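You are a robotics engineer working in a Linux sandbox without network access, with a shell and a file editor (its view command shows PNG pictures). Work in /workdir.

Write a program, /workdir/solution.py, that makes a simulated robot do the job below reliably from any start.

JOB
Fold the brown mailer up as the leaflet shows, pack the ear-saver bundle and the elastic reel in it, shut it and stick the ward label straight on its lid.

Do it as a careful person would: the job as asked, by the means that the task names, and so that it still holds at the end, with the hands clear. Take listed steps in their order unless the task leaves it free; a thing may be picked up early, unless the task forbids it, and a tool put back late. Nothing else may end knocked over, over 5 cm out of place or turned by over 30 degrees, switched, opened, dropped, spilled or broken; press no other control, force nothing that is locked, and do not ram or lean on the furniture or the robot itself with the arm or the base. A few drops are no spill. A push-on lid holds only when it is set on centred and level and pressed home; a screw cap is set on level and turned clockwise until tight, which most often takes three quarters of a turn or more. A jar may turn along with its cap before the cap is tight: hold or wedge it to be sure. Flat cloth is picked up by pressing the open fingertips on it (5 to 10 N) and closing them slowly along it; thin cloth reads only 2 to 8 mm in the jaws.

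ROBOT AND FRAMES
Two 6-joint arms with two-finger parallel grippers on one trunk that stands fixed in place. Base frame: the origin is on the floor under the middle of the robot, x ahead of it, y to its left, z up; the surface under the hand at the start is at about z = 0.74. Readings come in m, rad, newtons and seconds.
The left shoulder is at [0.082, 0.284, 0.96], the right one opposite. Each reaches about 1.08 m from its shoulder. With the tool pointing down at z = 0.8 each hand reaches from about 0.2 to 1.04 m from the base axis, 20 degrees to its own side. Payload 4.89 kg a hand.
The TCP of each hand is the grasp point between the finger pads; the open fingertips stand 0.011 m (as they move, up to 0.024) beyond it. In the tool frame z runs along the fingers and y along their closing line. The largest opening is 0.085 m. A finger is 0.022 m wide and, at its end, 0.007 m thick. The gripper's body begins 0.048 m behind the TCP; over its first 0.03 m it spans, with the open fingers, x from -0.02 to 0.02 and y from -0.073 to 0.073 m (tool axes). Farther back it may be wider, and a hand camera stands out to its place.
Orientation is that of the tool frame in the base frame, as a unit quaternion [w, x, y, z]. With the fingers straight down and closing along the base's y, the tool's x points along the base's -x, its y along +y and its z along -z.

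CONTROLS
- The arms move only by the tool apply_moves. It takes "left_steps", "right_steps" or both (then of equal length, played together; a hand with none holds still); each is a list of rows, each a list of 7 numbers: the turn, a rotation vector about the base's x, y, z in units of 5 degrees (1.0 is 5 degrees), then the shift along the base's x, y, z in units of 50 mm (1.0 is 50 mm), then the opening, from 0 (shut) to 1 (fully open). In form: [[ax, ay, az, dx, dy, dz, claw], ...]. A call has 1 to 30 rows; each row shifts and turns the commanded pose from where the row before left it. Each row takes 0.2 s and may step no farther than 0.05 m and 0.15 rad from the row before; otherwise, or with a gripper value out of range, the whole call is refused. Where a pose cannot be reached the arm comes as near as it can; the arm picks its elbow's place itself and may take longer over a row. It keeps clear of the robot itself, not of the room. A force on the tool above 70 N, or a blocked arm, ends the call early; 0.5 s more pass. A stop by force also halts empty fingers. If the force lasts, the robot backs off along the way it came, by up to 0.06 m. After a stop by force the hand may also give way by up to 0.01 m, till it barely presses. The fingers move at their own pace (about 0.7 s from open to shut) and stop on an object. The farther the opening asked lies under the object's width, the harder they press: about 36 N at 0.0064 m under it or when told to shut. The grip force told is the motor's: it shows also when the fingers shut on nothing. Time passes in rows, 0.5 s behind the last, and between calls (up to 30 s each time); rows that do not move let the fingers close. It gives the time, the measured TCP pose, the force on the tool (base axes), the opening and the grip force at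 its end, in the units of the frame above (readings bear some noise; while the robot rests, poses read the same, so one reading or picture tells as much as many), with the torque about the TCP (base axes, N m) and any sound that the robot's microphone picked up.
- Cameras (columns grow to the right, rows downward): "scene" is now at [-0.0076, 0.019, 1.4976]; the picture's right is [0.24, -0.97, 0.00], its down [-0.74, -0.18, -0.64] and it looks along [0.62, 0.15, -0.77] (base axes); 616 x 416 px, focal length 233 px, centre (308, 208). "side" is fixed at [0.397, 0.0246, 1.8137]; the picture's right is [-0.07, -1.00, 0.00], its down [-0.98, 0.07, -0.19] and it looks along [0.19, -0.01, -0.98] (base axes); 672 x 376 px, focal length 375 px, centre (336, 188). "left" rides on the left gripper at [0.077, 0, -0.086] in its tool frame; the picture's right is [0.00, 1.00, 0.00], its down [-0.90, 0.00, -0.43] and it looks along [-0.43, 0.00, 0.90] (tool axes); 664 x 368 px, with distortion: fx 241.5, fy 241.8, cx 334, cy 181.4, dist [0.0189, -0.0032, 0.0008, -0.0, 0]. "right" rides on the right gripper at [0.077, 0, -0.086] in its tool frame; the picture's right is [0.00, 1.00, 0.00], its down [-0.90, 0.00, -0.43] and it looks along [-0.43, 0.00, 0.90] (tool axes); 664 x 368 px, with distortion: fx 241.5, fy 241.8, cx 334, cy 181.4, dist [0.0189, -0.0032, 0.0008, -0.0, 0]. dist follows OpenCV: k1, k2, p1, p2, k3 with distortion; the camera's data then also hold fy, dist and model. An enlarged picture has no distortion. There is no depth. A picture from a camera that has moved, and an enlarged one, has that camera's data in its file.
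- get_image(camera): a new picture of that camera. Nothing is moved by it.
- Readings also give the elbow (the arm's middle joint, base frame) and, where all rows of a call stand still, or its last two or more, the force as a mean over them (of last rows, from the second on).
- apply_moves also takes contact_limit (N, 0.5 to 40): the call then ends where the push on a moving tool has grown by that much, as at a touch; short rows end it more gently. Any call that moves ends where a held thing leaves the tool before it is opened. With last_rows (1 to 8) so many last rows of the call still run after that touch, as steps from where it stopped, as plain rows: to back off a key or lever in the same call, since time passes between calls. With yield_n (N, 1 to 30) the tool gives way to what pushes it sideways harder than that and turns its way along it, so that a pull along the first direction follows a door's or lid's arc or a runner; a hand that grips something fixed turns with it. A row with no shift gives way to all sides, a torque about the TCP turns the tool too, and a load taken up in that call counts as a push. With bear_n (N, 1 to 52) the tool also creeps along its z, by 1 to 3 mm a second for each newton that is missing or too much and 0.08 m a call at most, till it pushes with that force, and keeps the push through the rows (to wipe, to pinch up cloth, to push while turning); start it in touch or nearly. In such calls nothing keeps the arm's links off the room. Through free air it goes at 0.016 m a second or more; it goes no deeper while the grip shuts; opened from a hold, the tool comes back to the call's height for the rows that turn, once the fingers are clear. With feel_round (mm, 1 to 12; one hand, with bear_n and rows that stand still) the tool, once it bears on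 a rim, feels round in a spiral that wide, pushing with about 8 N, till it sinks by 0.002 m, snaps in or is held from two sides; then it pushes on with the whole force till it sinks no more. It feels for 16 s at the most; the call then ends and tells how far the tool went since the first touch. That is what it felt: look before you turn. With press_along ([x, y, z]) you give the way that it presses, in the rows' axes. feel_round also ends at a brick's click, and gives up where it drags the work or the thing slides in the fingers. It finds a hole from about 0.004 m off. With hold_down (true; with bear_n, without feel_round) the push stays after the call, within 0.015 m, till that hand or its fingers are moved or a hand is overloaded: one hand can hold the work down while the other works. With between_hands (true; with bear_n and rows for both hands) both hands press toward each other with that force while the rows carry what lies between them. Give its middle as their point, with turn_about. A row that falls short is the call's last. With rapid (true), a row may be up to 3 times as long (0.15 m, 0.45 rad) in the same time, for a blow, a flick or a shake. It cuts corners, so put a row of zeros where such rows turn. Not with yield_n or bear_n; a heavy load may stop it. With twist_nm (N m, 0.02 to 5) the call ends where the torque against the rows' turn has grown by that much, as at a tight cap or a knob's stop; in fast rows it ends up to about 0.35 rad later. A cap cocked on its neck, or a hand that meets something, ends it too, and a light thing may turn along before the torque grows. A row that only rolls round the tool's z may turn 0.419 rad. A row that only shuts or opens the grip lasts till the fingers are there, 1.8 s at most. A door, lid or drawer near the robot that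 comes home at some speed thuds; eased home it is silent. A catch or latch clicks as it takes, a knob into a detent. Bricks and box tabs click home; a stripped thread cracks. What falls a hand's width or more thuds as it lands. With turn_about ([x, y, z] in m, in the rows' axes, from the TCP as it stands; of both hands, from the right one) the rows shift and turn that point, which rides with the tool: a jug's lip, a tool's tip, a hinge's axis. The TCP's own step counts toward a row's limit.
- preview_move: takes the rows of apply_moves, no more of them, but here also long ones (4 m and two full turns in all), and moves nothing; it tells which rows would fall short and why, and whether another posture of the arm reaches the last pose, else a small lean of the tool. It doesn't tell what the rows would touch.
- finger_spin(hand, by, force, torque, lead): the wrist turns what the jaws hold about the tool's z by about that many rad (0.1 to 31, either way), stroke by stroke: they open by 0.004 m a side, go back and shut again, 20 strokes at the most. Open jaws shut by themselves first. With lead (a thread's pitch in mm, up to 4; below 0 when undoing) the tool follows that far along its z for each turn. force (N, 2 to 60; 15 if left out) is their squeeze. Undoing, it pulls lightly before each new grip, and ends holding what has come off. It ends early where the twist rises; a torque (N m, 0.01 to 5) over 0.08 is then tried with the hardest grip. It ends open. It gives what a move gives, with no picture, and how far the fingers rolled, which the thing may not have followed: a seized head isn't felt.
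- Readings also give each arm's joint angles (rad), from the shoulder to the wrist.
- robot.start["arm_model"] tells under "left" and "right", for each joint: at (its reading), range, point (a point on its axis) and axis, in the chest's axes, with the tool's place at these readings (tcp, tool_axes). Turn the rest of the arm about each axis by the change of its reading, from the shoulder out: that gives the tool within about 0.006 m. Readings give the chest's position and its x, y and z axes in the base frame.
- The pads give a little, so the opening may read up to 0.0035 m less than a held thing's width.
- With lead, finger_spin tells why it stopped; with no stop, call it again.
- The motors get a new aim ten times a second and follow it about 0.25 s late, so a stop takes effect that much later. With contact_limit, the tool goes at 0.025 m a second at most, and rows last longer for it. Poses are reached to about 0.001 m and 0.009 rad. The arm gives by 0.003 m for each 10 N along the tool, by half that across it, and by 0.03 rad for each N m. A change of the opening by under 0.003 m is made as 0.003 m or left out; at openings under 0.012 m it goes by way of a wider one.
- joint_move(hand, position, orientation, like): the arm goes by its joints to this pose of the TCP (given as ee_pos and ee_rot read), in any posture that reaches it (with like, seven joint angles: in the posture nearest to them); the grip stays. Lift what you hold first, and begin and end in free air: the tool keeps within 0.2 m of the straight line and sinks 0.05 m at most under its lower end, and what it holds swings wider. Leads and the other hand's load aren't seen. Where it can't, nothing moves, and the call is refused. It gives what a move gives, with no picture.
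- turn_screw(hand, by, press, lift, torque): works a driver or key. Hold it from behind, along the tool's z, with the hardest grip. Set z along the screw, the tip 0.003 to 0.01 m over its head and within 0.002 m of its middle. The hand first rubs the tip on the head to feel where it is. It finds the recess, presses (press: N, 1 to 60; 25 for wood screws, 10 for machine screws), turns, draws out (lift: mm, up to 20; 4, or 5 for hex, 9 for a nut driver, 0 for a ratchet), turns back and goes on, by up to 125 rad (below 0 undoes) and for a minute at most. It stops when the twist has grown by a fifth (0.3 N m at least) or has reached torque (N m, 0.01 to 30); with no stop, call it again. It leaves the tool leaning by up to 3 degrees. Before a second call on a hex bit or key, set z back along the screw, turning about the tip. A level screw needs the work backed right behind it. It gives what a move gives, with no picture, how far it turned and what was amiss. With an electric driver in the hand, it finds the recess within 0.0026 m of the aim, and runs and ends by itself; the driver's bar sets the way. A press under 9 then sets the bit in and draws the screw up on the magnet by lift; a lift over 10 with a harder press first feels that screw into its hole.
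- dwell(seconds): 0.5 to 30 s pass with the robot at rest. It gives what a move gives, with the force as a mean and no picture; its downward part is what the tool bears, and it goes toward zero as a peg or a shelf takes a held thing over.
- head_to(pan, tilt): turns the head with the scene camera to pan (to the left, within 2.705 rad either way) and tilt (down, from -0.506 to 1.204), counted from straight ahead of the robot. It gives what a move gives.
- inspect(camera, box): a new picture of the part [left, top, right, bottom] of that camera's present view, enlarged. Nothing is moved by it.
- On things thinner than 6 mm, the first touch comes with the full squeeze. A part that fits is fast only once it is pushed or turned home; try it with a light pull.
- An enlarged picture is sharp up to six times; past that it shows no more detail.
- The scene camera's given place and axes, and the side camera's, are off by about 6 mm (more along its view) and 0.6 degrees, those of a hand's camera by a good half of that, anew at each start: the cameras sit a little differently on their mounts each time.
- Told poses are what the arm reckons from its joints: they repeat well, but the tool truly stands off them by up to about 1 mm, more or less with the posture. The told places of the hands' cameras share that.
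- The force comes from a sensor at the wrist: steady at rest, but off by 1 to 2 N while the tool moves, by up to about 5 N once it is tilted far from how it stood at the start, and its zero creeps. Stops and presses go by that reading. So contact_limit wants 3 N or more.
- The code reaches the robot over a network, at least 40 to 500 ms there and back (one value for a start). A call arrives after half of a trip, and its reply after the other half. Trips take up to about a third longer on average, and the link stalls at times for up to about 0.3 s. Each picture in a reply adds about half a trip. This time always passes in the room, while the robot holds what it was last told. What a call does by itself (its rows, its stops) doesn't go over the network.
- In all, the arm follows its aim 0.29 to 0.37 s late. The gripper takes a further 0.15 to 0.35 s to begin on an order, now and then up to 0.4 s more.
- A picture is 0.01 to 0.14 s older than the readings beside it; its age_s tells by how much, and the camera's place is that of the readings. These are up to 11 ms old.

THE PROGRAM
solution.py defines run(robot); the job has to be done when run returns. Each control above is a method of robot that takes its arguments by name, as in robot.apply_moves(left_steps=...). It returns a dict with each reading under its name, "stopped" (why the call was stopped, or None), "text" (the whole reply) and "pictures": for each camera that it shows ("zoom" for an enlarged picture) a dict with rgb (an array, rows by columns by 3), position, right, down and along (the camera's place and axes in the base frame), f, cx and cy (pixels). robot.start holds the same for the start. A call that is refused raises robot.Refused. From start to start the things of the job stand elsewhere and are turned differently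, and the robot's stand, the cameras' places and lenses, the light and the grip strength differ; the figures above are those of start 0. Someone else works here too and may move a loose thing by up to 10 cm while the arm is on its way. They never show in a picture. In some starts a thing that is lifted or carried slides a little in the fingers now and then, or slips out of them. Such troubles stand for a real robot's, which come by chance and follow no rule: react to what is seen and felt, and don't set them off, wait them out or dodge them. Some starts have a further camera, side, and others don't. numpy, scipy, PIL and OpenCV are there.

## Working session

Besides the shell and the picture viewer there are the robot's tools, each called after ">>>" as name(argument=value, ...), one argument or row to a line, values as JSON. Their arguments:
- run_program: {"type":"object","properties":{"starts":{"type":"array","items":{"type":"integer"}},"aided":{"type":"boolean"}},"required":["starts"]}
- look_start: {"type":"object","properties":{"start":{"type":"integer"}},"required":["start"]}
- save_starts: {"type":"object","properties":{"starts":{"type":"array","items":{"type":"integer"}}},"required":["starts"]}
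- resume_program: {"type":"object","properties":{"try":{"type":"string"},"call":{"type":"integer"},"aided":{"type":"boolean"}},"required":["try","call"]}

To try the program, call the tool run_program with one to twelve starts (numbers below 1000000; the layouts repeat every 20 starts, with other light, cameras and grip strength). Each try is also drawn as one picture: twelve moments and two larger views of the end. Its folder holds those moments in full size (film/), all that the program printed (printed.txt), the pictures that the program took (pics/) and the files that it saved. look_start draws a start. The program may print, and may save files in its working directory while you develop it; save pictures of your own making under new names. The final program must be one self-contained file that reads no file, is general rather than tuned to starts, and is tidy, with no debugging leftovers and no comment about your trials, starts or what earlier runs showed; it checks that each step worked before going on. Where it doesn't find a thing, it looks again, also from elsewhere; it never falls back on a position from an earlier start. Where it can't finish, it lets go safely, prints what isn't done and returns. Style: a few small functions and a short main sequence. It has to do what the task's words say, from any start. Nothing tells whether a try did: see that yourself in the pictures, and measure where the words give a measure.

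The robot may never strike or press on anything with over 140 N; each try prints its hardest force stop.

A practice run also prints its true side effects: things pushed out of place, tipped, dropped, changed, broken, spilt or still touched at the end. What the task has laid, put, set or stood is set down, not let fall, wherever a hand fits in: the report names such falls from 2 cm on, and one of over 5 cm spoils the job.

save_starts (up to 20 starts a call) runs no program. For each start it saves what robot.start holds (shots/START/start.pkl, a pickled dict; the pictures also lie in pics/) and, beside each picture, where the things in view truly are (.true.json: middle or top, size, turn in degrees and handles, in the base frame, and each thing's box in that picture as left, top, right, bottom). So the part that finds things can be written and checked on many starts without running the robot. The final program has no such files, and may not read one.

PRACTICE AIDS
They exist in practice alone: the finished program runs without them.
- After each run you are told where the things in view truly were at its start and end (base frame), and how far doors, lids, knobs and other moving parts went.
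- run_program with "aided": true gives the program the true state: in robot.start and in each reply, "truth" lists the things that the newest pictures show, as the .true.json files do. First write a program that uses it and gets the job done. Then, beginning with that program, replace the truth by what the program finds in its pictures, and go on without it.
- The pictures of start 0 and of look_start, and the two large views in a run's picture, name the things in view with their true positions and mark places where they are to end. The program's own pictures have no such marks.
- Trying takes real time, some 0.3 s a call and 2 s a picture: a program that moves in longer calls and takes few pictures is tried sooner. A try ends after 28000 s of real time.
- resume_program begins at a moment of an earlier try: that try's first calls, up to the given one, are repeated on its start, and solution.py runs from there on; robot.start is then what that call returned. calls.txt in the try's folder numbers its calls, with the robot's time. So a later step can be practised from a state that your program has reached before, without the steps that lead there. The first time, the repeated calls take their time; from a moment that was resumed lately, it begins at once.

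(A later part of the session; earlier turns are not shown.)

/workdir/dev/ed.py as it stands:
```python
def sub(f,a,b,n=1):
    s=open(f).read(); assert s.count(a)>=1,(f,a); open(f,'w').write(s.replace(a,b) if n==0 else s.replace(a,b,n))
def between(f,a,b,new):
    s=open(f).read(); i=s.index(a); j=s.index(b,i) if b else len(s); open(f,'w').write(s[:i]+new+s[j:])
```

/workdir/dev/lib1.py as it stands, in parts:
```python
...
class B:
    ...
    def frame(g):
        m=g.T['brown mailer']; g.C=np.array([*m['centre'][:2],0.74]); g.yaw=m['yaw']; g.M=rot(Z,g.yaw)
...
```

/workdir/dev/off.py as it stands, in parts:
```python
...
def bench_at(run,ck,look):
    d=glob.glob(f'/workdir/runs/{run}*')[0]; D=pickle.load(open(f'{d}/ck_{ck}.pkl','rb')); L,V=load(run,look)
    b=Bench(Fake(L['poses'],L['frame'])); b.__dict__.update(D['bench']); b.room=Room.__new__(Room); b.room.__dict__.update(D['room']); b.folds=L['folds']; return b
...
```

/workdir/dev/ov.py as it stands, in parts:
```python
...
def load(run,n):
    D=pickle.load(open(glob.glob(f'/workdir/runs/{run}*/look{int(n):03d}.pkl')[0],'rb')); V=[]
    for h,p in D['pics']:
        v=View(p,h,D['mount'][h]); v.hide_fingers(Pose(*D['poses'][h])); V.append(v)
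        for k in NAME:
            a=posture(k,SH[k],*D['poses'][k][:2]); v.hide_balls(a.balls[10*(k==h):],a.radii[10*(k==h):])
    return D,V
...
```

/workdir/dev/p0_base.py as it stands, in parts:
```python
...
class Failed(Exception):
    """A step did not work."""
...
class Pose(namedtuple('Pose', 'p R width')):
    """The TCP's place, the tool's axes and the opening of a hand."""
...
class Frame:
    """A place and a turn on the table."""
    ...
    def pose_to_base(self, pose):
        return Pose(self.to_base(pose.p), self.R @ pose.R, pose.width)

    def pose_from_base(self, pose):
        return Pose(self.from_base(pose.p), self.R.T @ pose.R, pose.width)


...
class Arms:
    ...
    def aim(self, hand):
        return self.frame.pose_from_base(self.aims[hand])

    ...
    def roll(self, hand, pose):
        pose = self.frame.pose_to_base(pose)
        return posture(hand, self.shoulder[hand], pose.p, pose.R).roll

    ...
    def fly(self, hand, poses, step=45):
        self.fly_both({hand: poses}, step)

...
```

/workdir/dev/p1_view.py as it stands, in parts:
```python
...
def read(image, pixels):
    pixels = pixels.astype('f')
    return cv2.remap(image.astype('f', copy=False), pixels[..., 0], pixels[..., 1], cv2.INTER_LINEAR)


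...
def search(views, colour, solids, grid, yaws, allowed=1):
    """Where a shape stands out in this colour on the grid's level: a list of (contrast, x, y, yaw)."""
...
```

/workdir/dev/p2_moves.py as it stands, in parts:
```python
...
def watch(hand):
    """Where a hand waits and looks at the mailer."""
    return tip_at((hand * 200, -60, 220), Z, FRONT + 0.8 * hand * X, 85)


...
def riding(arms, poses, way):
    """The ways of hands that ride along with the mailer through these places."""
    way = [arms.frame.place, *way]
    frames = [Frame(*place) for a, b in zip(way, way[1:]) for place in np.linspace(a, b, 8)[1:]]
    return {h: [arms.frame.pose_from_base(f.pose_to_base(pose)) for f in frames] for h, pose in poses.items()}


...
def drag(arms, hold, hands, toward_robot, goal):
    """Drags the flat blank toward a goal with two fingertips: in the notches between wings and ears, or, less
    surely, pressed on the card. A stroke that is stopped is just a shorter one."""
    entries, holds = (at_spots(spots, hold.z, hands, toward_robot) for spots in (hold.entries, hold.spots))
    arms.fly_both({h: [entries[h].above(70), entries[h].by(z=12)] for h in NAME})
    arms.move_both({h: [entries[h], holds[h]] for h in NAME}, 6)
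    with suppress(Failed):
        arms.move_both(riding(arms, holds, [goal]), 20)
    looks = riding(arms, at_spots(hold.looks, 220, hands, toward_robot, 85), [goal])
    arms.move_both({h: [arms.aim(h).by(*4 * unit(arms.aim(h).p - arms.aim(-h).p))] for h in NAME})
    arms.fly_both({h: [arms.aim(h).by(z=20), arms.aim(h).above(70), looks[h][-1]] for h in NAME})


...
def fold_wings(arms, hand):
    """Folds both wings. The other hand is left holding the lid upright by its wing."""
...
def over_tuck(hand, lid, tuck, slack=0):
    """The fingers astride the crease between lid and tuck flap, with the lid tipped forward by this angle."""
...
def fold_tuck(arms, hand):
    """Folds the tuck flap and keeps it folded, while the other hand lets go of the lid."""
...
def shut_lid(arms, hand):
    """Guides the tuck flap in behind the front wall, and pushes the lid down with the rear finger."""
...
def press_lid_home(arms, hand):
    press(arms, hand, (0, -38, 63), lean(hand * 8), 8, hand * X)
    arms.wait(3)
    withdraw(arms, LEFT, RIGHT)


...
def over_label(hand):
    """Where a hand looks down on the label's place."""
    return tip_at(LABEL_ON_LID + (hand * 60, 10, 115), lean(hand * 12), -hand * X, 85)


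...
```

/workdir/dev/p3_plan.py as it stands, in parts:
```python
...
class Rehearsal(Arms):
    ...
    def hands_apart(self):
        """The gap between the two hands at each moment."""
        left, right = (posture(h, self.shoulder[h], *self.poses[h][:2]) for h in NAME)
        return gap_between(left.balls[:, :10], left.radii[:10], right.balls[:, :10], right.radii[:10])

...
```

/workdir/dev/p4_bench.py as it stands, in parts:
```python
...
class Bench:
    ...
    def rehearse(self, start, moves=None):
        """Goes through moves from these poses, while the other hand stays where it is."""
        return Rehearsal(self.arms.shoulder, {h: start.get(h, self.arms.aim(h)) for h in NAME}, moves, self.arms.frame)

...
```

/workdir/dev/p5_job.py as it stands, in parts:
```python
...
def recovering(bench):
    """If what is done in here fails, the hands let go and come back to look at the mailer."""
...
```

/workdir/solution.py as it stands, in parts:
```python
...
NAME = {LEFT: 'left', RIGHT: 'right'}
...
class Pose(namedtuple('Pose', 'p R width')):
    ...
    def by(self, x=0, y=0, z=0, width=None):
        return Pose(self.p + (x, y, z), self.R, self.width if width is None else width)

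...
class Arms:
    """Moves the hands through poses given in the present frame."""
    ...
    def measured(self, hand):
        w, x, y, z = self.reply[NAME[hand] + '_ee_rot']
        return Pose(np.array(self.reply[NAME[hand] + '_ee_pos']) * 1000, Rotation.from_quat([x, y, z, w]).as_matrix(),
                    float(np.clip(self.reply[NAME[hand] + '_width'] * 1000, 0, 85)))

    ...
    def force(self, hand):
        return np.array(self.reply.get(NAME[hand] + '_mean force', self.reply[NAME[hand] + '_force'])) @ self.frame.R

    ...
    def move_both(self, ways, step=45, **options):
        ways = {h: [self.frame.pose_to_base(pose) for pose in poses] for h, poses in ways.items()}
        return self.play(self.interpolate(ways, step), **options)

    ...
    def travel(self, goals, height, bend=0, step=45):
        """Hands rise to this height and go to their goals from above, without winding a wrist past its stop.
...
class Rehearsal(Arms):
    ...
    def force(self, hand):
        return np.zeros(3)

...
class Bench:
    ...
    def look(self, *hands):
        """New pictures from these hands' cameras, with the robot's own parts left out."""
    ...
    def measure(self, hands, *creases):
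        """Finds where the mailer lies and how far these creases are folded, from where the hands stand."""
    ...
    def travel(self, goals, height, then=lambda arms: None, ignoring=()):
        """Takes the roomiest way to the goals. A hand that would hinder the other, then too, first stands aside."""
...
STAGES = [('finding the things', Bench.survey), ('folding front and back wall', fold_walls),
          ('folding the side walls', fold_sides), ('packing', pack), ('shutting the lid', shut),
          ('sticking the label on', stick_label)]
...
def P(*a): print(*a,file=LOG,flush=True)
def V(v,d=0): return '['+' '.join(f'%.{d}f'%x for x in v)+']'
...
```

```bash
cd /workdir/runs; for d in 067_*; do sed -n '/^== 0/,$p' $d/log.txt | cut -c1-400; done
```

```text
== 0 call 7 t=13 wall=30
#10 meas [653 117 78] q0.84 err[-2.9 1.8 -0.4]  
above l[0 -0 1][0.0 0.0 0.0]w0 r[0 0 0][0.0 0.0 0.0]w0
in l[2 1 4][1.0 -0.1 0.6]w0 r[0 0 0][-0.5 -0.2 -0.0]w0
rolls [[-47, -62, -76], [-5, -24, -42]]
0 l[-1 2 3][-0.0 -0.3 0.3]w0 r[-1 -1 1][-0.7 -0.5 1.0]w0
1 l[0 2 4][0.8 0.1 0.5]w0 r[-0 -3 5][-0.6 -1.2 2.1]w0
2 l[0 1 4][0.7 -0.3 0.6]w0 r[-1 -2 7][-0.8 -1.0 2.4]w0
3 l[0 1 3][0.4 0.2 0.5]w0 r[-2 -3 7][-0.9 -1.2 2.4]w0
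4 l[0 0 2][0.4 -0.6 0.4]w0 r[-2 -2 6][-1.1 -1.1 2.6]w0
5 l[1 2 3][-0.0 0.5 0.3]w0 r[-2 -3 8][-0.3 -0.7 2.7]w0
6 l[1 2 3][-0.0 0.0 0.9]w0 r[-3 -1 9][-0.8 -1.2 2.4]w0
end l[1 2 3][-0.0 0.0 0.9]w0 r[-3 -1 9][-0.8 -1.2 2.4]w0

#21  drag [635 51 40] 
#23 meas [646 49 46] q0.78 err[-2.7 2.0 0.1]  
#26 meas [646 47 46] q0.80 err[-3.7 1.2 0.1]  
above l[0 -0 1][0.0 0.0 0.0]w0 r[0 0 1][0.0 0.0 0.0]w0
in l[2 0 4][1.5 -0.3 0.6]w0 r[-0 -0 0][0.1 0.3 0.1]w0
rolls [[-52, -67, -81], [-23, -42, -60]]
0 l[-1 1 3][0.6 -0.3 0.5]w0 r[-1 -2 4][0.2 -0.5 1.8]w0
1 l[-2 2 4][0.3 -0.3 0.4]w0 r[0 -2 4][0.4 -0.1 2.4]w0
2 l[2 1 3][0.8 -0.5 0.5]w0 r[-3 -2 9][-0.0 -0.0 2.6]w0
3 l[0 1 3][0.6 -0.1 0.5]w0 r[-3 -2 9][0.3 0.3 2.6]w0
4 l[-0 1 3][0.7 -0.1 0.7]w0 r[-3 -2 9][-0.7 -0.4 2.5]w0
5 l[1 2 4][0.9 -0.1 0.5]w0 r[-2 -2 7][-0.6 -0.1 2.7]w0
6 l[0 2 3][0.6 -0.3 0.6]w0 r[-4 -1 10][-0.8 0.1 2.6]w0
end l[0 2 3][0.6 -0.3 0.6]w0 r[-4 -1 10][-0.8 0.1 2.6]w0

#37 FAIL Failed('enough') @ fold_walls make_room drag_to drag 
 #38 end  err[29.7 5.5 28.1]
#40 NOTE let go: enough
== 0 call 7 t=13 wall=29
#10 meas [652 122 78] q0.67 err[1.5 3.0 -0.3]  
above l[0 0 0][0.0 0.0 0.0]w0 r[0 -0 0][0.0 0.0 0.0]w0
in l[-0 -0 0][0.0 -0.2 0.6]w0 r[-0 0 -0][0.2 0.3 0.1]w0
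rolls [[-48, -63, -76], [-5, -24, -43]]
end l[3 3 8][-0.1 -0.2 3.0]w0 r[-4 -1 8][-0.7 -0.7 2.7]w0

#15  drag [634 54 40] 
#17 meas [648 62 48] q0.70 err[-1.0 3.9 0.2]  
#20 meas [647 61 48] q0.74 err[-2.9 4.0 0.3]  
above l[-0 -1 0][0.0 0.0 0.0]w0 r[0 -0 0][0.0 0.0 0.0]w0
in l[0 -0 0][0.1 0.1 0.4]w0 r[-0 0 0][0.4 -0.7 0.1]w0
rolls [[-53, -68, -82], [-22, -41, -60]]
end l[1 0 1][0.1 -0.7 0.1]w0 r[-0 -0 0][0.1 -0.6 -0.0]w0

#25 FAIL Failed('enough') @ fold_walls make_room drag_to drag 
 #26 end  err[20.0 7.0 34.3]
#28 NOTE let go: enough
```

```bash
cd /workdir/dev; python - <<'E'
from ed import *
sub('p2_moves.py',"arms.move_both(riding(arms, holds, [goal]), 20)","arms.move_both(riding(arms, holds, [goal]), 10, contact_limit=25)")
E
cat > x12.py <<'E'

_play=Arms.play
ON=[False]
def _tp(s,paths,**o):
    if not ON[0]: return _play(s,paths,**o)
    r=_play(s,paths,**o); rp=s.reply
    s.robot.get_image(camera='right'); s.robot.get_image(camera='left')
    P(NCALL[0],'n%d'%len(list(paths.values())[0]),''.join(NAME[h][0] for h in paths),*[NAME[h][0]+V(s.force(h))+'w%.1f g%.0f'%(s.measured(h).width,rp[NAME[h]+'_grasp_force']) for h in NAME],'l=%.0f tf=%.0f'%(TR['lid']['now'],TR['tuck flap']['now']))
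    return r
Arms.play=_tp
def shut2(bench):
    arms, hand = bench.arms, bench.closer
    fold_wings(arms, hand)
    bench.folds.update({('wing', h): 103 for h in NAME})
    ON[0]=True
    fold_tuck(arms, hand)
    bench.look(*NAME)
    bench.folds.update(tuck=110, lid=4)
    bench.measure([-hand], 'lid', 'tuck')
    shut_lid(arms, hand)
    ON[0]=False
    press_lid_home(arms, hand)
    bench.folds.update(tuck=90, lid=90)
    for h in NAME:
        arms.travel({h:over_label(h).by(z=70)},240); bench.look(h); P(NCALL[0],'look'); arms.travel({h:watch(h)},240)
STAGES[4]=('s',shut2)
E
./mkd STOP=4; cat x12.py >> ../solution.py
```

```text
(no output)
```

>>> resume_program(
  try="066_start305",
  call=189,
  aided=true,
)

```text
start 305: the program ran to its end; ended at 541 s after 70 calls; force stops 0; side effects: none; picture: runs/068_start305/film.png
truly, at the start (base frame, m): brown mailer middle [0.598, -0.018, 0.741], turned -62.0 degrees; ear-saver bundle middle [0.405, 0.177, 0.749], turned -76.0 degrees; brown mailer inside top [0.602, -0.016, 0.743], turned -62.0 degrees; elastic reel middle [0.499, 0.27, 0.749], turned 144.0 degrees; ward label middle [0.895, -0.205, 0.815], turned -66.0 degrees; brown mailer right front ear middle [0.581, -0.169, 0.741], turned to -0.0 degrees (shut 90.0, open 0.0); brown mailer front wall middle [0.521, -0.06, 0.741], turned to 0.0 degrees (shut 90.0, open 0.0); brown mailer right outer wall middle [0.662, -0.137, 0.741], turned to -0.0 degrees (shut 90.0, open 0.0); brown mailer right wall top middle [0.678, -0.168, 0.741], turned to 0.0 degrees (shut 90.0, open 0.0); brown mailer left lid wing middle [0.699, 0.166, 0.741], turned to 0.0 degrees (shut 90.0, open 0.0); brown mailer right inner wall middle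 [0.694, -0.198, 0.741], turned to 0.0 degrees (shut 90.0, open 0.0); brown mailer left back ear middle [0.616, 0.133, 0.741], turned to 0.0 degrees (shut 90.0, open 0.0); small stock carton middle [0.7, 0.544, 0.785], turned -45.0 degrees; brown mailer left inner wall middle [0.502, 0.162, 0.741], turned to 0.0 degrees (shut 90.0, open 0.0); brown mailer left wall top middle [0.519, 0.132, 0.741], turned to 0.0 degrees (shut 90.0, open 0.0); brown mailer right back ear middle [0.734, -0.088, 0.741], turned to 0.0 degrees (shut 90.0, open 0.0)
truly, at the end (base frame, m): ward label middle [0.895, -0.205, 0.815], turned -66.0 degrees; brown mailer right wall top middle [0.665, -0.223, 0.804], turned to 91.0 degrees (shut 90.0, open 0.0); brown mailer left wall top middle [0.616, -0.029, 0.804], turned to 91.5 degrees (shut 90.0, open 0.0); brown mailer right outer wall middle [0.666, -0.226, 0.773], turned to 89.6 degrees (shut 90.0, open 0.0); brown mailer left outer wall middle [0.615, -0.026, 0.773], turned to 89.6 degrees (shut 90.0, open 0.0); brown mailer right lid wing middle [0.663, -0.21, 0.78], turned to 103.3 degrees (shut 90.0, open 0.0); brown mailer right inner wall middle [0.664, -0.219, 0.773], turned to 88.3 degrees (shut 90.0, open 0.0); brown mailer left inner wall middle [0.617, -0.032, 0.773], turned to 87.8 degrees (shut 90.0, open 0.0); brown mailer lid middle [0.641, -0.126, 0.802], turned to 91.3 degrees (shut 90.0, open 0.0); brown mailer front wall middle [0.585, -0.14, 0.773], turned to 89.3 degrees (shut 90.0, open 0.0); brown mailer tuck flap middle [0.588, -0.139, 0.772], turned to 88.2 degrees (shut 90.0, open 0.0); brown mailer back wall middle [0.695, -0.112, 0.773], turned to 91.1 degrees (shut 90.0, open 0.0); label feeder middle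 [0.939, -0.186, 0.777], turned -66.0 degrees
truly, parts that move: brown mailer right front ear turns from 90 (shut) to 0 (open) degrees: -0 at the start, -1.4 to 158.1 on the way, 89.5 at the end; brown mailer front wall turns from 90 (shut) to 0 (open) degrees: 0 at the start, -0.3 to 135.2 on the way, 89.3 at the end; brown mailer right outer wall turns from 90 (shut) to 0 (open) degrees: -0 at the start, -0 to 90.4 on the way, 89.6 at the end; brown mailer right wall top turns from 90 (shut) to 0 (open) degrees: 0 at the start, 0 to 99.7 on the way, 91 at the end; brown mailer left lid wing turns from 90 (shut) to 0 (open) degrees: 0 at the start, 0 to 172 on the way, 103.3 at the end; brown mailer right inner wall turns from 90 (shut) to 0 (open) degrees: 0 at the start, 0 to 97 on the way, 88.3 at the end; brown mailer left back ear turns from 90 (shut) to 0 (open) degrees: 0 at the start, -64.9 to 144 on the way, 89.5 at the end; brown mailer left inner wall turns from 90 (shut) to 0 (open) degrees: 0 at the start, 0 to 103.5 on the way, 87.8 at the end
```

```bash
cd /workdir/runs; for d in 068_*; do cat $d/log.txt | cut -c1-130; done
```

```text
 #206 fold_wings llw=104 rlw=172 err[-1.1 -1.4 1.7]
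209 n13 l l[-0 0 0]w0.0 g16 r[-2 0 -1]w7.6 g17 l=-1 tf=-0
212 n8 l l[-1 1 6]w0.0 g16 r[-2 -1 -1]w8.4 g13 l=2 tf=69
215 n5 l l[-1 -0 5]w49.6 g1 r[-2 0 -1]w7.9 g12 l=1 tf=70
  #216 STOP in row 6 (left hand): the held thing left the tool; the commanded p
219 n6 l l[-1 4 6]w37.2 g3 r[-2 -4 -1]w8.4 g14 l=3 tf=111
222 n5 r l[-0 -0 4]w37.2 g2 r[-3 0 -0]w48.8 g0 l=4 tf=112
225 n12 r l[1 -0 2]w36.7 g2 r[0 0 -0]w85.0 g0 l=4 tf=113
#228 meas [639 -124 284] q0.89 err[-1.8 -0.5 0.4] [4 110] llw=103 l=4 rlw=104 tf=113
231 n10 r l[0 -0 3]w36.7 g2 r[0 1 0]w0.0 g17 l=4 tf=113
234 n3 r l[1 0 2]w36.7 g2 r[-1 -2 10]w0.0 g11 l=4 tf=113
237 n1 r l[2 0 2]w36.7 g2 r[-2 -2 19]w0.0 g11 l=4 tf=113
240 n15 l l[-2 -4 7]w57.1 g4 r[-1 -1 18]w0.0 g11 l=65 tf=111
243 n8 l l[0 0 5]w79.2 g2 r[-1 -1 18]w0.0 g11 l=89 tf=90
246 n1 l l[0 0 -0]w81.1 g0 r[-1 -1 19]w0.0 g11 l=89 tf=90
 #247 shut_lid llw=103 rlw=103 err[-1.8 -0.5 0.4]
254 look
257 look
== 4 call 259 t=541 wall=373
```

```bash
cd /workdir/dev; cat > t20.py <<'E'
exec(open('/workdir/dev/off.py').read())
np.set_printoptions(precision=1)
for r,n in (('066_start305',214),('068_start305',228)):
    D,V=load(r,n); f=Frame(*D['frame']); p=f.pose_from_base(Pose(*D['poses'][-1])); print(r,p.tip,p.R[:,2],p.width)
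for a in ((0, 88, 10), (0, 98, 7), (1, 106, 4), (3, 112, 0)): p=over_tuck(-1,*a); print(p.tip,round(p.width,1))
E
python t20.py; sed -n 206,215p ../runs/066_start305/calls.txt | tr '\n' ';'; echo; sed -n 18,28p ../runs/068_start305/calls.txt | tr '\n' ';'; grep -h "left the tool" ../runs/066_start305/log.txt | cut -c1-40 | tr '\n' ';';grep -h -A1 "fold_wings" ../runs/066_start{301,308,309,64,220,311}/log.txt | cut -c1-22 | tr '\n' ';'
```

```text
066_start305 [  0.2  35.2 159.8] [ 0.1 -0.  -1. ] 43.7
068_start305 [ -0.1  35.2 158.6] [ 0.1 -0.  -1. ] 36.7
[  0.   44.3 175.3] 47.4
[  0.   42.8 169. ] 44.4
[  0.   40.  163.4] 40.5
[  0.   35.3 158.5] 35.5
206 464.4 s get_image;207 468.2 s apply_moves;208 470.7 s apply_moves;209 472.6 s apply_moves;210 474.7 s apply_moves;211 478.6 s apply_moves;212 480.8 s apply_moves;213 484.1 s apply_moves;214 484.3 s get_image;215 488.1 s apply_moves;
18 41.5 s apply_moves;19 44.3 s apply_moves;20 44.5 s get_image;21 44.9 s get_image;22 48.8 s apply_moves;23 49.0 s get_image;24 49.5 s get_image;25 51.7 s apply_moves;26 51.9 s get_image;27 52.3 s get_image;28 56.2 s apply_moves;  #140 STOP in row 3 (right hand): the h;  #211 STOP in row 5 (left hand): the he; #224 fold_wings llw=1;  #229 STOP in row 2 (;--; #243 fold_wings llw=1;  #248 STOP in row 1 (;--; #259 fold_wings llw=1;  #264 STOP in row 1 (;--; #252 fold_wings llw=1;  #257 STOP in row 3 (;--; #349 fold_wings llw=1;  #354 STOP in row 2 (;--; #269 fold_wings llw=1;  #274 STOP in row 2 (;
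```

```bash
cd /workdir/dev; cat > t20.py <<'E'
exec(open('/workdir/dev/off.py').read())
np.set_printoptions(precision=1)
import re
L=[('068_start305',254),('068_start305',257),('066_start305',242),('066_start305',261)]
for r in ('066_start301','066_start307','066_start42','066_start64','066_start220'):
    L.append((r,int(re.findall(r'#(\d+) label',open(f'/workdir/runs/{r}/log.txt').read())[-1])-3))
for r,n in L:
    D,V=load(r,n); b=bench_at(r.replace('068','066'),3,214 if '305' in r else n); b.arms.frame=Frame(*D['frame']); b.folds=dict(D['folds']); b.folds.update(lid=90,tuck=90); b.look=lambda *h:V
    try: q=b.measure([1],'lid','tuck'); print(r,n,'q%.2f'%q,round(b.folds['lid']),round(b.folds['tuck']),b.arms.frame.place-D['frame'])
    except Failed as e: print(r,n,e)
E
python t20.py
```

```text
068_start305 254 q0.73 90 90 [ 2.8 -0.6 -0.3]
068_start305 257 q0.56 90 90 [-0.4 -2.2  0. ]
066_start305 242 q0.88 63 25 [2.  1.3 0.4]
066_start305 261 the mailer does not look as it should
066_start301 279 q0.60 90 90 [1.5 1.2 0.4]
066_start307 315 q0.62 90 90 [3.9 1.3 0.1]
066_start42 267 q0.61 90 90 [ 1.  -0.   0.4]
066_start64 307 q0.56 90 90 [ 1.6 -0.9  0.3]
066_start220 404 q0.67 129 90 [2.6 1.6 0.4]
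```

```bash
cd /workdir/dev; python - <<'E'
import pickle,glob,re
w=[]
for d in sorted(glob.glob('/workdir/runs/06[46]_*')):
    t=open(d+'/log.txt').read().split('== 3')
    if len(t)>1 and '== 4' in t[1]:
        n=int(re.search(r'#(\d+) meas',t[1])[1]); D=pickle.load(open(f'{d}/look{n:03d}.pkl','rb')); w.append(round(min(p[2] for p in D['poses'].values()),1))
print(w)
from ed import *
between('p5_job.py',"def shut(bench)","def fetch_label",'''def gather_flaps(bench):
    """Folds the lid's wings and its tuck flap. The closing hand is left holding lid and tuck flap."""
    arms, hand = bench.arms, bench.closer
    for _ in range(3):
        with recovering(bench):
            fold_wings(arms, hand)
            bench.folds.update({('wing', h): 103 for h in NAME})
            fold_tuck(arms, hand)
            bench.folds.update(tuck=110, lid=4)
            if abs(arms.measured(hand).width - arms.aim(hand).width) > 5:
                raise Failed('the tuck flap has slipped')
            bench.measure([-hand], 'lid')
            return
        bench.measure(NAME, 'lid', 'tuck')
    raise Failed('the tuck flap does not stay in the fingers')


def shut(bench):
    """Shuts the lid with wings and tuck flap inside, and looks from above whether it stays so."""
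    arms, viewer = bench.arms, -bench.peel[0]
    gather_flaps(bench)
    shut_lid(arms, bench.closer)
    press_lid_home(arms, bench.closer)
    bench.folds.update(tuck=90, lid=90)
    arms.fly(viewer, [over_label(viewer).by(z=70)])
    bench.measure([viewer], 'lid', 'tuck')
    if bench.folds['lid'] < 80 and bench.folds['tuck'] < 70:
        raise Failed('the lid does not stay shut')
    bench.folds.update(tuck=90, lid=90)
    arms.fly(viewer, [watch(viewer)])
    bench.measure(NAME)


''')
E
cat > t21.py <<'E'
exec(open('/workdir/dev/off.py').read())
for v in NAME:
    b=bench_at('066_start305',3,228); a=b.arms; a.aims={h:a.frame.pose_to_base(watch(h)) for h in NAME}
    a.fly(v,[over_label(v).by(z=70)]); print([round(float(a.roll(v,a.frame.pose_from_base(t[v])))) for t in a.trace[::3]])
    print(b.rehearse({h:watch(h) for h in NAME},lambda a:a.fly(v,[over_label(v).by(z=70)])).hands_apart().min())
E
python t21.py
```

```text
[35.6, 34.7, 35.3, 35.7, 35.6, 35.6, 37.2, 36.0, 36.0, 35.3, 34.8, 43.7, 36.7, 36.1, 36.0, 35.9, 35.6, 36.0]
[8, 31, 54, 77, 101, 125]
141.18956
[49, 25, 1, -23, -47, -71]
172.17879
```

```bash
cd /workdir/dev; ./mkd; cat > lint.py <<'E'
import ast,re,collections
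s=''.join(open(f'/workdir/dev/{f}.py').read() for f in('p0_base','p1_view','p2_moves','p3_plan','p4_bench','p5_job')); t=ast.parse(s)
c=collections.Counter(re.findall(r'[A-Za-z_]\w*',s))
print('once:',sorted({n for n in {getattr(x,'name',None) or getattr(x,'id',None) or getattr(x,'arg',None) for x in ast.walk(t) if isinstance(x,(ast.FunctionDef,ast.ClassDef,ast.alias,ast.arg)) or isinstance(x,ast.Name) and isinstance(x.ctx,ast.Store)} if n and c[n]==1}))
for f in ast.walk(t):
    if isinstance(f,ast.FunctionDef):
        st={x.id for x in ast.walk(f) if isinstance(x,ast.Name) and isinstance(x.ctx,ast.Store)}|{a.arg for a in f.args.args}; ld={x.id for x in ast.walk(f) if isinstance(x,ast.Name) and isinstance(x.ctx,ast.Load)}
        u=st-ld-{'_','self'}
        if u: print(f.name,u)
print('long',collections.Counter(len(l)//5*5 for l in s.splitlines() if len(l)>119), len(s.splitlines()))
E
python lint.py
```

```text
once: ['numpy', 'run']
force {'hand'}
settle {'hand'}
wait {'seconds'}
long Counter({120: 19, 125: 11, 130: 2}) 1830
```

>>> run_program(
  starts=[326,333,310,312,314,315,316,317,318,319,320],
  aided=true,
)

```text
start 326: the program ran to its end; ended at 738 s after 289 calls; force stops 0; side effects: none; picture: runs/069_start326/film.png
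truly, at the start (base frame, m): brown mailer middle [0.487, -0.344, 0.741], turned -83.0 degrees; ear-saver bundle middle [0.702, -0.015, 0.749], turned -1.0 degrees; brown mailer inside top [0.491, -0.343, 0.743], turned -83.0 degrees; elastic reel middle [0.577, -0.093, 0.749], turned 73.0 degrees; ward label middle [0.565, -0.657, 0.815], turned -111.0 degrees; brown mailer right inner wall middle [0.512, -0.546, 0.741], turned to 0.0 degrees (shut 90.0, open 0.0); brown mailer right wall top middle [0.508, -0.512, 0.741], turned to 0.0 degrees (shut 90.0, open 0.0); brown mailer right front ear middle [0.416, -0.478, 0.741], turned to -0.0 degrees (shut 90.0, open 0.0); brown mailer right outer wall middle [0.504, -0.478, 0.741], turned to -0.0 degrees (shut 90.0, open 0.0); label feeder middle [0.609, -0.674, 0.777], turned -111.0 degrees; brown mailer right back ear middle [0.588, -0.457, 0.741], turned to 0.0 degrees (shut 90.0, open 0.0); brown mailer front wall middle [0.4, -0.354, 0.741], turned to 0.0 degrees (shut 90.0, open 0.0); brown mailer left inner wall middle [0.463, -0.141, 0.741], turned to 0.0 degrees (shut 90.0, open 0.0); brown mailer left wall top middle [0.467, -0.175, 0.741], turned to 0.0 degrees (shut 90.0, open 0.0); brown mailer left back ear middle [0.558, -0.209, 0.741], turned to 0.0 degrees (shut 90.0, open 0.0); brown mailer left outer wall middle [0.471, -0.21, 0.741], turned to -0.0 degrees (shut 90.0, open 0.0)
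truly, at the end (base frame, m): ward label middle [0.405, -0.052, 0.804], turned -99.0 degrees; brown mailer left wall top middle [0.429, 0.067, 0.804], turned to 93.0 degrees (shut 90.0, open 0.0); brown mailer right wall top middle [0.396, -0.13, 0.804], turned to 92.8 degrees (shut 90.0, open 0.0); brown mailer left outer wall middle [0.429, 0.071, 0.773], turned to 89.6 degrees (shut 90.0, open 0.0); brown mailer right outer wall middle [0.395, -0.134, 0.773], turned to 89.6 degrees (shut 90.0, open 0.0); brown mailer left lid wing middle [0.428, 0.054, 0.78], turned to 103.2 degrees (shut 90.0, open 0.0); brown mailer left inner wall middle [0.428, 0.063, 0.773], turned to 86.4 degrees (shut 90.0, open 0.0); brown mailer right lid wing middle [0.399, -0.117, 0.78], turned to 103.2 degrees (shut 90.0, open 0.0); brown mailer right inner wall middle [0.396, -0.127, 0.773], turned to 86.6 degrees (shut 90.0, open 0.0); brown mailer lid middle [0.413, -0.032, 0.802], turned to 91.5 degrees (shut 90.0, open 0.0); brown mailer front wall middle [0.356, -0.022, 0.773], turned to 89.3 degrees (shut 90.0, open 0.0); brown mailer back wall middle [0.467, -0.041, 0.773], turned to 90.9 degrees (shut 90.0, open 0.0)
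truly, parts that move: brown mailer right inner wall turns from 90 (shut) to 0 (open) degrees: 0 at the start, 0 to 99.3 on the way, 86.6 at the end; brown mailer right wall top turns from 90 (shut) to 0 (open) degrees: 0 at the start, 0 to 98.8 on the way, 92.8 at the end; brown mailer right front ear turns from 90 (shut) to 0 (open) degrees: -0 at the start, -1.4 to 159.8 on the way, 89.5 at the end; brown mailer right outer wall turns from 90 (shut) to 0 (open) degrees: -0 at the start, -0 to 90.4 on the way, 89.6 at the end; brown mailer right back ear turns from 90 (shut) to 0 (open) degrees: 0 at the start, -63.5 to 152.3 on the way, 89.5 at the end; brown mailer front wall turns from 90 (shut) to 0 (open) degrees: 0 at the start, 0 to 134.9 on the way, 89.3 at the end; brown mailer left inner wall turns from 90 (shut) to 0 (open) degrees: 0 at the start, 0 to 97.8 on the way, 86.4 at the end; brown mailer left wall top turns from 90 (shut) to 0 (open) degrees: 0 at the start, -0.9 to 99.5 on the way, 93 at the end

start 333: the program ran to its end; ended at 981 s after 362 calls; force stops 0; side effects: none; picture: runs/069_start333/film.png
truly, at the start (base frame, m): brown mailer middle [0.359, -0.42, 0.741], turned -101.0 degrees; ear-saver bundle middle [0.278, -0.131, 0.749], turned 75.0 degrees; brown mailer inside top [0.363, -0.421, 0.743], turned -101.0 degrees; elastic reel middle [0.436, -0.109, 0.749], turned -175.0 degrees; ward label middle [0.363, -0.816, 0.815], turned -101.0 degrees; brown mailer left inner wall middle [0.397, -0.219, 0.741], turned to 0.0 degrees (shut 90.0, open 0.0); brown mailer left wall top middle [0.391, -0.253, 0.741], turned to 0.0 degrees (shut 90.0, open 0.0); brown mailer right outer wall middle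 [0.334, -0.553, 0.741], turned to -0.0 degrees (shut 90.0, open 0.0); brown mailer left outer wall middle [0.384, -0.287, 0.741], turned to -0.0 degrees (shut 90.0, open 0.0); brown mailer right back ear middle [0.421, -0.559, 0.741], turned to 0.0 degrees (shut 90.0, open 0.0); brown mailer right wall top middle [0.327, -0.587, 0.741], turned to 0.0 degrees (shut 90.0, open 0.0); brown mailer left back ear middle [0.467, -0.313, 0.741], turned to 0.0 degrees (shut 90.0, open 0.0); brown mailer right inner wall middle [0.321, -0.62, 0.741], turned to 0.0 degrees (shut 90.0, open 0.0); brown mailer right front ear middle [0.25, -0.527, 0.741], turned to -0.0 degrees (shut 90.0, open 0.0); brown mailer back wall middle [0.445, -0.436, 0.741], turned to -0.0 degrees (shut 90.0, open 0.0); brown mailer left front ear middle [0.297, -0.281, 0.741], turned to -0.0 degrees (shut 90.0, open 0.0)
truly, at the end (base frame, m): ward label middle [0.529, -0.157, 0.804], turned -115.0 degrees; brown mailer left wall top middle [0.583, -0.049, 0.805], turned to 82.4 degrees (shut 90.0, open 0.0); brown mailer right wall top middle [0.5, -0.231, 0.804], turned to 93.0 degrees (shut 90.0, open 0.0); brown mailer left outer wall middle [0.585, -0.046, 0.773], turned to 89.6 degrees (shut 90.0, open 0.0); brown mailer right outer wall middle [0.498, -0.234, 0.773], turned to 89.6 degrees (shut 90.0, open 0.0); brown mailer left inner wall middle [0.582, -0.052, 0.774], turned to 96.9 degrees (shut 90.0, open 0.0); brown mailer left lid wing middle [0.579, -0.061, 0.78], turned to 103.2 degrees (shut 90.0, open 0.0); brown mailer right lid wing middle [0.506, -0.219, 0.78], turned to 103.2 degrees (shut 90.0, open 0.0); brown mailer right inner wall middle [0.501, -0.227, 0.773], turned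 to 86.3 degrees (shut 90.0, open 0.0); brown mailer lid middle [0.542, -0.14, 0.802], turned to 91.5 degrees (shut 90.0, open 0.0); brown mailer front wall middle [0.49, -0.116, 0.773], turned to 89.4 degrees (shut 90.0, open 0.0); brown mailer back wall middle [0.592, -0.163, 0.773], turned to 90.9 degrees (shut 90.0, open 0.0); small stock carton middle [0.83, -0.11, 0.785], turned -90.0 degrees
truly, parts that move: brown mailer left inner wall turns from 90 (shut) to 0 (open) degrees: 0 at the start, 0 to 103.2 on the way, 96.9 at the end; brown mailer left wall top turns from 90 (shut) to 0 (open) degrees: 0 at the start, -0.7 to 85.6 on the way, 82.4 at the end; brown mailer right outer wall turns from 90 (shut) to 0 (open) degrees: -0 at the start, -0 to 90.4 on the way, 89.6 at the end; brown mailer left outer wall turns from 90 (shut) to 0 (open) degrees: -0 at the start, -0 to 90.4 on the way, 89.6 at the end; brown mailer right back ear turns from 90 (shut) to 0 (open) degrees: 0 at the start, -64.1 to 157.9 on the way, 89.5 at the end; brown mailer right wall top turns from 90 (shut) to 0 (open) degrees: 0 at the start, 0 to 99.6 on the way, 93 at the end; brown mailer left back ear turns from 90 (shut) to 0 (open) degrees: 0 at the start, -64.2 to 138.2 on the way, 89.5 at the end; brown mailer right inner wall turns from 90 (shut) to 0 (open) degrees: 0 at the start, 0 to 109.8 on the way, 86.3 at the end

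start 310: the program ran to its end; ended at 580 s after 272 calls; force stops 0; side effects: none; picture: runs/069_start310/film.png
truly, at the start (base frame, m): brown mailer middle [0.573, -0.02, 0.741], turned -17.0 degrees; ear-saver bundle middle [0.369, 0.139, 0.749], turned 25.0 degrees; brown mailer inside top [0.574, -0.016, 0.743], turned -17.0 degrees; elastic reel middle [0.433, 0.276, 0.749], turned 69.0 degrees; ward label middle [0.901, -0.295, 0.815], turned -30.0 degrees; brown mailer tuck flap middle [0.648, 0.226, 0.741], turned to -0.0 degrees (shut 90.0, open 0.0); brown mailer lid middle [0.624, 0.147, 0.741], turned to -0.0 degrees (shut 90.0, open 0.0); brown mailer left lid wing middle [0.514, 0.181, 0.741], turned to 0.0 degrees (shut 90.0, open 0.0); brown mailer right front ear middle [0.667, -0.14, 0.741], turned to -0.0 degrees (shut 90.0, open 0.0); brown mailer back wall middle [0.599, 0.064, 0.741], turned to -0.0 degrees (shut 90.0, open 0.0); brown mailer left back ear middle [0.479, 0.099, 0.741], turned to 0.0 degrees (shut 90.0, open 0.0); brown mailer right lid wing middle [0.734, 0.113, 0.741], turned to 0.0 degrees (shut 90.0, open 0.0); small stock carton middle [0.7, 0.474, 0.785], turned -45.0 degrees; brown mailer front wall middle [0.547, -0.104, 0.741], turned to 0.0 degrees (shut 90.0, open 0.0); brown mailer right outer wall middle [0.702, -0.06, 0.741], turned to -0.0 degrees (shut 90.0, open 0.0); brown mailer right wall top middle [0.735, -0.07, 0.741], turned to 0.0 degrees (shut 90.0, open 0.0)
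truly, at the end (base frame, m): ward label middle [0.597, -0.141, 0.804], turned -77.0 degrees; brown mailer left wall top middle [0.573, -0.023, 0.804], turned to 91.7 degrees (shut 90.0, open 0.0); brown mailer right wall top middle [0.618, -0.218, 0.804], turned to 93.5 degrees (shut 90.0, open 0.0); brown mailer left outer wall middle [0.572, -0.02, 0.773], turned to 89.6 degrees (shut 90.0, open 0.0); brown mailer right outer wall middle [0.619, -0.221, 0.773], turned to 89.6 degrees (shut 90.0, open 0.0); brown mailer left lid wing middle [0.577, -0.036, 0.78], turned to 103.2 degrees (shut 90.0, open 0.0); brown mailer left inner wall middle [0.574, -0.027, 0.773], turned to 87.6 degrees (shut 90.0, open 0.0); brown mailer right lid wing middle [0.616, -0.205, 0.78], turned to 103.2 degrees (shut 90.0, open 0.0); brown mailer right inner wall middle [0.617, -0.214, 0.773], turned to 85.9 degrees (shut 90.0, open 0.0); brown mailer lid middle [0.596, -0.12, 0.802], turned to 91.5 degrees (shut 90.0, open 0.0); brown mailer front wall middle [0.54, -0.133, 0.773], turned to 89.4 degrees (shut 90.0, open 0.0); brown mailer back wall middle [0.65, -0.108, 0.773], turned to 90.9 degrees (shut 90.0, open 0.0); label feeder middle [0.925, -0.253, 0.777], turned -29.0 degrees
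truly, parts that move: brown mailer tuck flap turns from 90 (shut) to 0 (open) degrees: -0 at the start, -0 to 115.2 on the way, 88.1 at the end; brown mailer lid turns from 90 (shut) to 0 (open) degrees: -0 at the start, -1.4 to 91.5 on the way, 91.5 at the end; brown mailer left lid wing turns from 90 (shut) to 0 (open) degrees: 0 at the start, 0 to 172 on the way, 103.2 at the end; brown mailer right front ear turns from 90 (shut) to 0 (open) degrees: -0 at the start, -0.6 to 162.6 on the way, 89.5 at the end; brown mailer back wall turns from 90 (shut) to 0 (open) degrees: -0 at the start, -0 to 156.4 on the way, 90.9 at the end; brown mailer left back ear turns from 90 (shut) to 0 (open) degrees: 0 at the start, -59.6 to 153.8 on the way, 89.5 at the end; brown mailer right lid wing turns from 90 (shut) to 0 (open) degrees: 0 at the start, 0 to 172 on the way, 103.2 at the end; brown mailer front wall turns from 90 (shut) to 0 (open) degrees: 0 at the start, 0 to 134.5 on the way, 89.4 at the end

start 312: the program ran to its end; ended at 718 s after 305 calls; force stops 0; side effects: none; picture: runs/069_start312/film.png
truly, at the start (base frame, m): brown mailer middle [0.424, -0.432, 0.741], turned -103.0 degrees; ear-saver bundle middle [0.333, -0.112, 0.749], turned 51.0 degrees; brown mailer inside top [0.428, -0.433, 0.743], turned -103.0 degrees; elastic reel middle [0.635, -0.163, 0.749], turned -76.0 degrees; ward label middle [0.466, -0.745, 0.815], turned -76.0 degrees; brown mailer right wall top middle [0.386, -0.598, 0.741], turned to 0.0 degrees (shut 90.0, open 0.0); brown mailer right outer wall middle [0.393, -0.564, 0.741], turned to -0.0 degrees (shut 90.0, open 0.0); brown mailer right inner wall middle [0.378, -0.631, 0.741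], turned to 0.0 degrees (shut 90.0, open 0.0); brown mailer right back ear middle [0.48, -0.573, 0.741], turned to 0.0 degrees (shut 90.0, open 0.0); label feeder middle [0.512, -0.734, 0.777], turned -76.0 degrees; brown mailer right front ear middle [0.311, -0.534, 0.741], turned to -0.0 degrees (shut 90.0, open 0.0); brown mailer left inner wall middle [0.47, -0.233, 0.741], turned to 0.0 degrees (shut 90.0, open 0.0); brown mailer right lid wing middle [0.568, -0.584, 0.741], turned to 0.0 degrees (shut 90.0, open 0.0); brown mailer back wall middle [0.51, -0.452, 0.741], turned to -0.0 degrees (shut 90.0, open 0.0); brown mailer left wall top middle [0.462, -0.267, 0.741], turned to 0.0 degrees (shut 90.0, open 0.0); brown mailer front wall middle [0.338, -0.412, 0.741], turned to 0.0 degrees (shut 90.0, open 0.0)
truly, at the end (base frame, m): ward label middle [0.545, -0.149, 0.804], turned -107.0 degrees; brown mailer left wall top middle [0.584, -0.034, 0.804], turned to 91.5 degrees (shut 90.0, open 0.0); brown mailer right wall top middle [0.525, -0.225, 0.804], turned to 93.5 degrees (shut 90.0, open 0.0); brown mailer left outer wall middle [0.585, -0.031, 0.773], turned to 89.6 degrees (shut 90.0, open 0.0); brown mailer right outer wall middle [0.524, -0.228, 0.773], turned to 89.6 degrees (shut 90.0, open 0.0); brown mailer left lid wing middle [0.582, -0.047, 0.78], turned to 103.2 degrees (shut 90.0, open 0.0); brown mailer left inner wall middle [0.583, -0.038, 0.773], turned to 87.8 degrees (shut 90.0, open 0.0); brown mailer right lid wing middle [0.53, -0.213, 0.78], turned to 103.2 degrees (shut 90.0, open 0.0); brown mailer right inner wall middle [0.526, -0.222, 0.773], turned to 85.9 degrees (shut 90.0, open 0.0); brown mailer lid middle [0.555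, -0.13, 0.802], turned to 91.5 degrees (shut 90.0, open 0.0); brown mailer front wall middle [0.5, -0.113, 0.773], turned to 89.4 degrees (shut 90.0, open 0.0); brown mailer tuck flap middle [0.503, -0.114, 0.772], turned to 88.1 degrees (shut 90.0, open 0.0); brown mailer back wall middle [0.608, -0.146, 0.773], turned to 90.9 degrees (shut 90.0, open 0.0); small stock carton middle [0.88, -0.06, 0.785], turned -90.0 degrees
truly, parts that move: brown mailer right wall top turns from 90 (shut) to 0 (open) degrees: 0 at the start, 0 to 99.6 on the way, 93.5 at the end; brown mailer right outer wall turns from 90 (shut) to 0 (open) degrees: -0 at the start, -0 to 90.5 on the way, 89.6 at the end; brown mailer right inner wall turns from 90 (shut) to 0 (open) degrees: 0 at the start, 0 to 98.1 on the way, 85.9 at the end; brown mailer right back ear turns from 90 (shut) to 0 (open) degrees: 0 at the start, -63.5 to 157.2 on the way, 89.5 at the end; brown mailer right front ear turns from 90 (shut) to 0 (open) degrees: -0 at the start, -0.4 to 157.6 on the way, 89.5 at the end; brown mailer left inner wall turns from 90 (shut) to 0 (open) degrees: 0 at the start, 0 to 100.6 on the way, 87.8 at the end; brown mailer right lid wing turns from 90 (shut) to 0 (open) degrees: 0 at the start, 0 to 172 on the way, 103.2 at the end; brown mailer back wall turns from 90 (shut) to 0 (open) degrees: -0 at the start, -0 to 157.9 on the way, 90.9 at the end

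start 314: the program ran to its end; ended at 664 s after 275 calls; force stops 0; side effects: none; picture: runs/069_start314/film.png
truly, at the start (base frame, m): brown mailer middle [0.561, -0.001, 0.741], turned -65.0 degrees; ear-saver bundle middle [0.587, 0.301, 0.749], turned 50.0 degrees; brown mailer inside top [0.564, 0.001, 0.743], turned -65.0 degrees; elastic reel middle [0.515, 0.365, 0.749], turned -49.0 degrees; ward label middle [0.782, -0.295, 0.815], turned -75.0 degrees; brown mailer right inner wall middle [0.646, -0.186, 0.741], turned to 0.0 degrees (shut 90.0, open 0.0); brown mailer right wall top middle [0.632, -0.155, 0.741], turned to 0.0 degrees (shut 90.0, open 0.0); brown mailer right front ear middle [0.534, -0.15, 0.741], turned to -0.0 degrees (shut 90.0, open 0.0); brown mailer left back ear middle [0.587, 0.149, 0.741], turned to 0.0 degrees (shut 90.0, open 0.0); brown mailer left lid wing middle [0.671, 0.177, 0.741], turned to 0.0 degrees (shut 90.0, open 0.0); brown mailer right outer wall middle [0.617, -0.123, 0.741], turned to -0.0 degrees (shut 90.0, open 0.0); brown mailer left inner wall middle [0.475, 0.185, 0.741], turned to 0.0 degrees (shut 90.0, open 0.0); brown mailer left wall top middle [0.49, 0.154, 0.741], turned to 0.0 degrees (shut 90.0, open 0.0); brown mailer left outer wall middle [0.504, 0.122, 0.741], turned to -0.0 degrees (shut 90.0, open 0.0); brown mailer right back ear middle [0.692, -0.078, 0.741], turned to 0.0 degrees (shut 90.0, open 0.0); label feeder middle [0.828, -0.283, 0.777], turned -75.0 degrees
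truly, at the end (base frame, m): ward label middle [0.551, -0.049, 0.804], turned -82.0 degrees; brown mailer right wall top middle [0.565, -0.129, 0.804], turned to 93.8 degrees (shut 90.0, open 0.0); brown mailer left wall top middle [0.539, 0.07, 0.804], turned to 92.2 degrees (shut 90.0, open 0.0); brown mailer right outer wall middle [0.566, -0.132, 0.773], turned to 89.6 degrees (shut 90.0, open 0.0); brown mailer left outer wall middle [0.538, 0.073, 0.773], turned to 89.6 degrees (shut 90.0, open 0.0); brown mailer right lid wing middle [0.565, -0.115, 0.78], turned to 103.2 degrees (shut 90.0, open 0.0); brown mailer left lid wing middle [0.542, 0.057, 0.78], turned to 103.2 degrees (shut 90.0, open 0.0); brown mailer right inner wall middle [0.565, -0.125, 0.773], turned to 85.6 degrees (shut 90.0, open 0.0); brown mailer left inner wall middle [0.539, 0.066, 0.773], turned to 87.2 degrees (shut 90.0, open 0.0); brown mailer lid middle [0.552, -0.029, 0.802], turned to 91.5 degrees (shut 90.0, open 0.0); brown mailer front wall middle [0.496, -0.037, 0.773], turned to 89.4 degrees (shut 90.0, open 0.0); brown mailer tuck flap middle [0.499, -0.037, 0.772], turned to 88.1 degrees (shut 90.0, open 0.0); brown mailer back wall middle [0.607, -0.022, 0.773], turned to 90.9 degrees (shut 90.0, open 0.0); label feeder middle [0.823, -0.279, 0.777], turned -79.0 degrees
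truly, parts that move: brown mailer right inner wall turns from 90 (shut) to 0 (open) degrees: 0 at the start, 0 to 100.2 on the way, 85.6 at the end; brown mailer right wall top turns from 90 (shut) to 0 (open) degrees: 0 at the start, 0 to 99.5 on the way, 93.8 at the end; brown mailer right front ear turns from 90 (shut) to 0 (open) degrees: -0 at the start, -1.7 to 162.4 on the way, 89.5 at the end; brown mailer left back ear turns from 90 (shut) to 0 (open) degrees: 0 at the start, -63.3 to 151 on the way, 89.5 at the end; brown mailer left lid wing turns from 90 (shut) to 0 (open) degrees: 0 at the start, 0 to 172 on the way, 103.2 at the end; brown mailer right outer wall turns from 90 (shut) to 0 (open) degrees: -0 at the start, -0 to 90.4 on the way, 89.6 at the end; brown mailer left inner wall turns from 90 (shut) to 0 (open) degrees: 0 at the start, 0 to 98.9 on the way, 87.2 at the end; brown mailer left wall top turns from 90 (shut) to 0 (open) degrees: 0 at the start, -1 to 97.4 on the way, 92.2 at the end

start 315: the program ran to its end; ended at 740 s after 324 calls; force stops 0; side effects: none; picture: runs/069_start315/film.png
truly, at the start (base frame, m): brown mailer middle [0.704, -0.053, 0.741], turned 83.0 degrees; ear-saver bundle middle [0.589, 0.207, 0.749], turned -157.0 degrees; brown mailer inside top [0.7, -0.053, 0.743], turned 83.0 degrees; elastic reel middle [0.453, 0.218, 0.749], turned -2.0 degrees; ward label middle [0.937, -0.301, 0.815], turned -67.0 degrees; brown mailer left inner wall middle [0.679, -0.256, 0.741], turned to 0.0 degrees (shut 90.0, open 0.0); brown mailer left wall top middle [0.683, -0.222, 0.741], turned to 0.0 degrees (shut 90.0, open 0.0); brown mailer left back ear middle [0.602, -0.167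, 0.741], turned to 0.0 degrees (shut 90.0, open 0.0); brown mailer left outer wall middle [0.687, -0.187, 0.741], turned to -0.0 degrees (shut 90.0, open 0.0); brown mailer left lid wing middle [0.516, -0.147, 0.741], turned to 0.0 degrees (shut 90.0, open 0.0); small stock carton middle [0.735, 0.438, 0.785], turned -45.0 degrees; brown mailer left front ear middle [0.774, -0.188, 0.741], turned to -0.0 degrees (shut 90.0, open 0.0); brown mailer back wall middle [0.616, -0.043, 0.741], turned to -0.0 degrees (shut 90.0, open 0.0); brown mailer lid middle [0.53, -0.032, 0.741], turned to -0.0 degrees (shut 90.0, open 0.0); brown mailer right inner wall middle [0.728, 0.149, 0.741], turned to 0.0 degrees (shut 90.0, open 0.0); brown mailer front wall middle [0.791, -0.064, 0.741], turned to 0.0 degrees (shut 90.0, open 0.0)
truly, at the end (base frame, m): ward label middle [0.593, -0.168, 0.804], turned -73.0 degrees; brown mailer right wall top middle [0.619, -0.243, 0.804], turned to 92.8 degrees (shut 90.0, open 0.0); brown mailer left wall top middle [0.562, -0.051, 0.804], turned to 92.6 degrees (shut 90.0, open 0.0); brown mailer right outer wall middle [0.62, -0.247, 0.773], turned to 89.6 degrees (shut 90.0, open 0.0); brown mailer left outer wall middle [0.561, -0.048, 0.773], turned to 89.6 degrees (shut 90.0, open 0.0); brown mailer right lid wing middle [0.617, -0.23, 0.78], turned to 103.2 degrees (shut 90.0, open 0.0); brown mailer right inner wall middle [0.618, -0.24, 0.773], turned to 86.6 degrees (shut 90.0, open 0.0); brown mailer left lid wing middle [0.567, -0.064, 0.78], turned to 103.2 degrees (shut 90.0, open 0.0); brown mailer left inner wall middle [0.563, -0.055, 0.773], turned to 86.8 degrees (shut 90.0, open 0.0); brown mailer lid middle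 [0.591, -0.147, 0.802], turned to 91.5 degrees (shut 90.0, open 0.0); brown mailer front wall middle [0.536, -0.164, 0.773], turned to 89.4 degrees (shut 90.0, open 0.0); brown mailer back wall middle [0.644, -0.131, 0.773], turned to 90.9 degrees (shut 90.0, open 0.0); label feeder middle [0.981, -0.283, 0.777], turned -66.0 degrees
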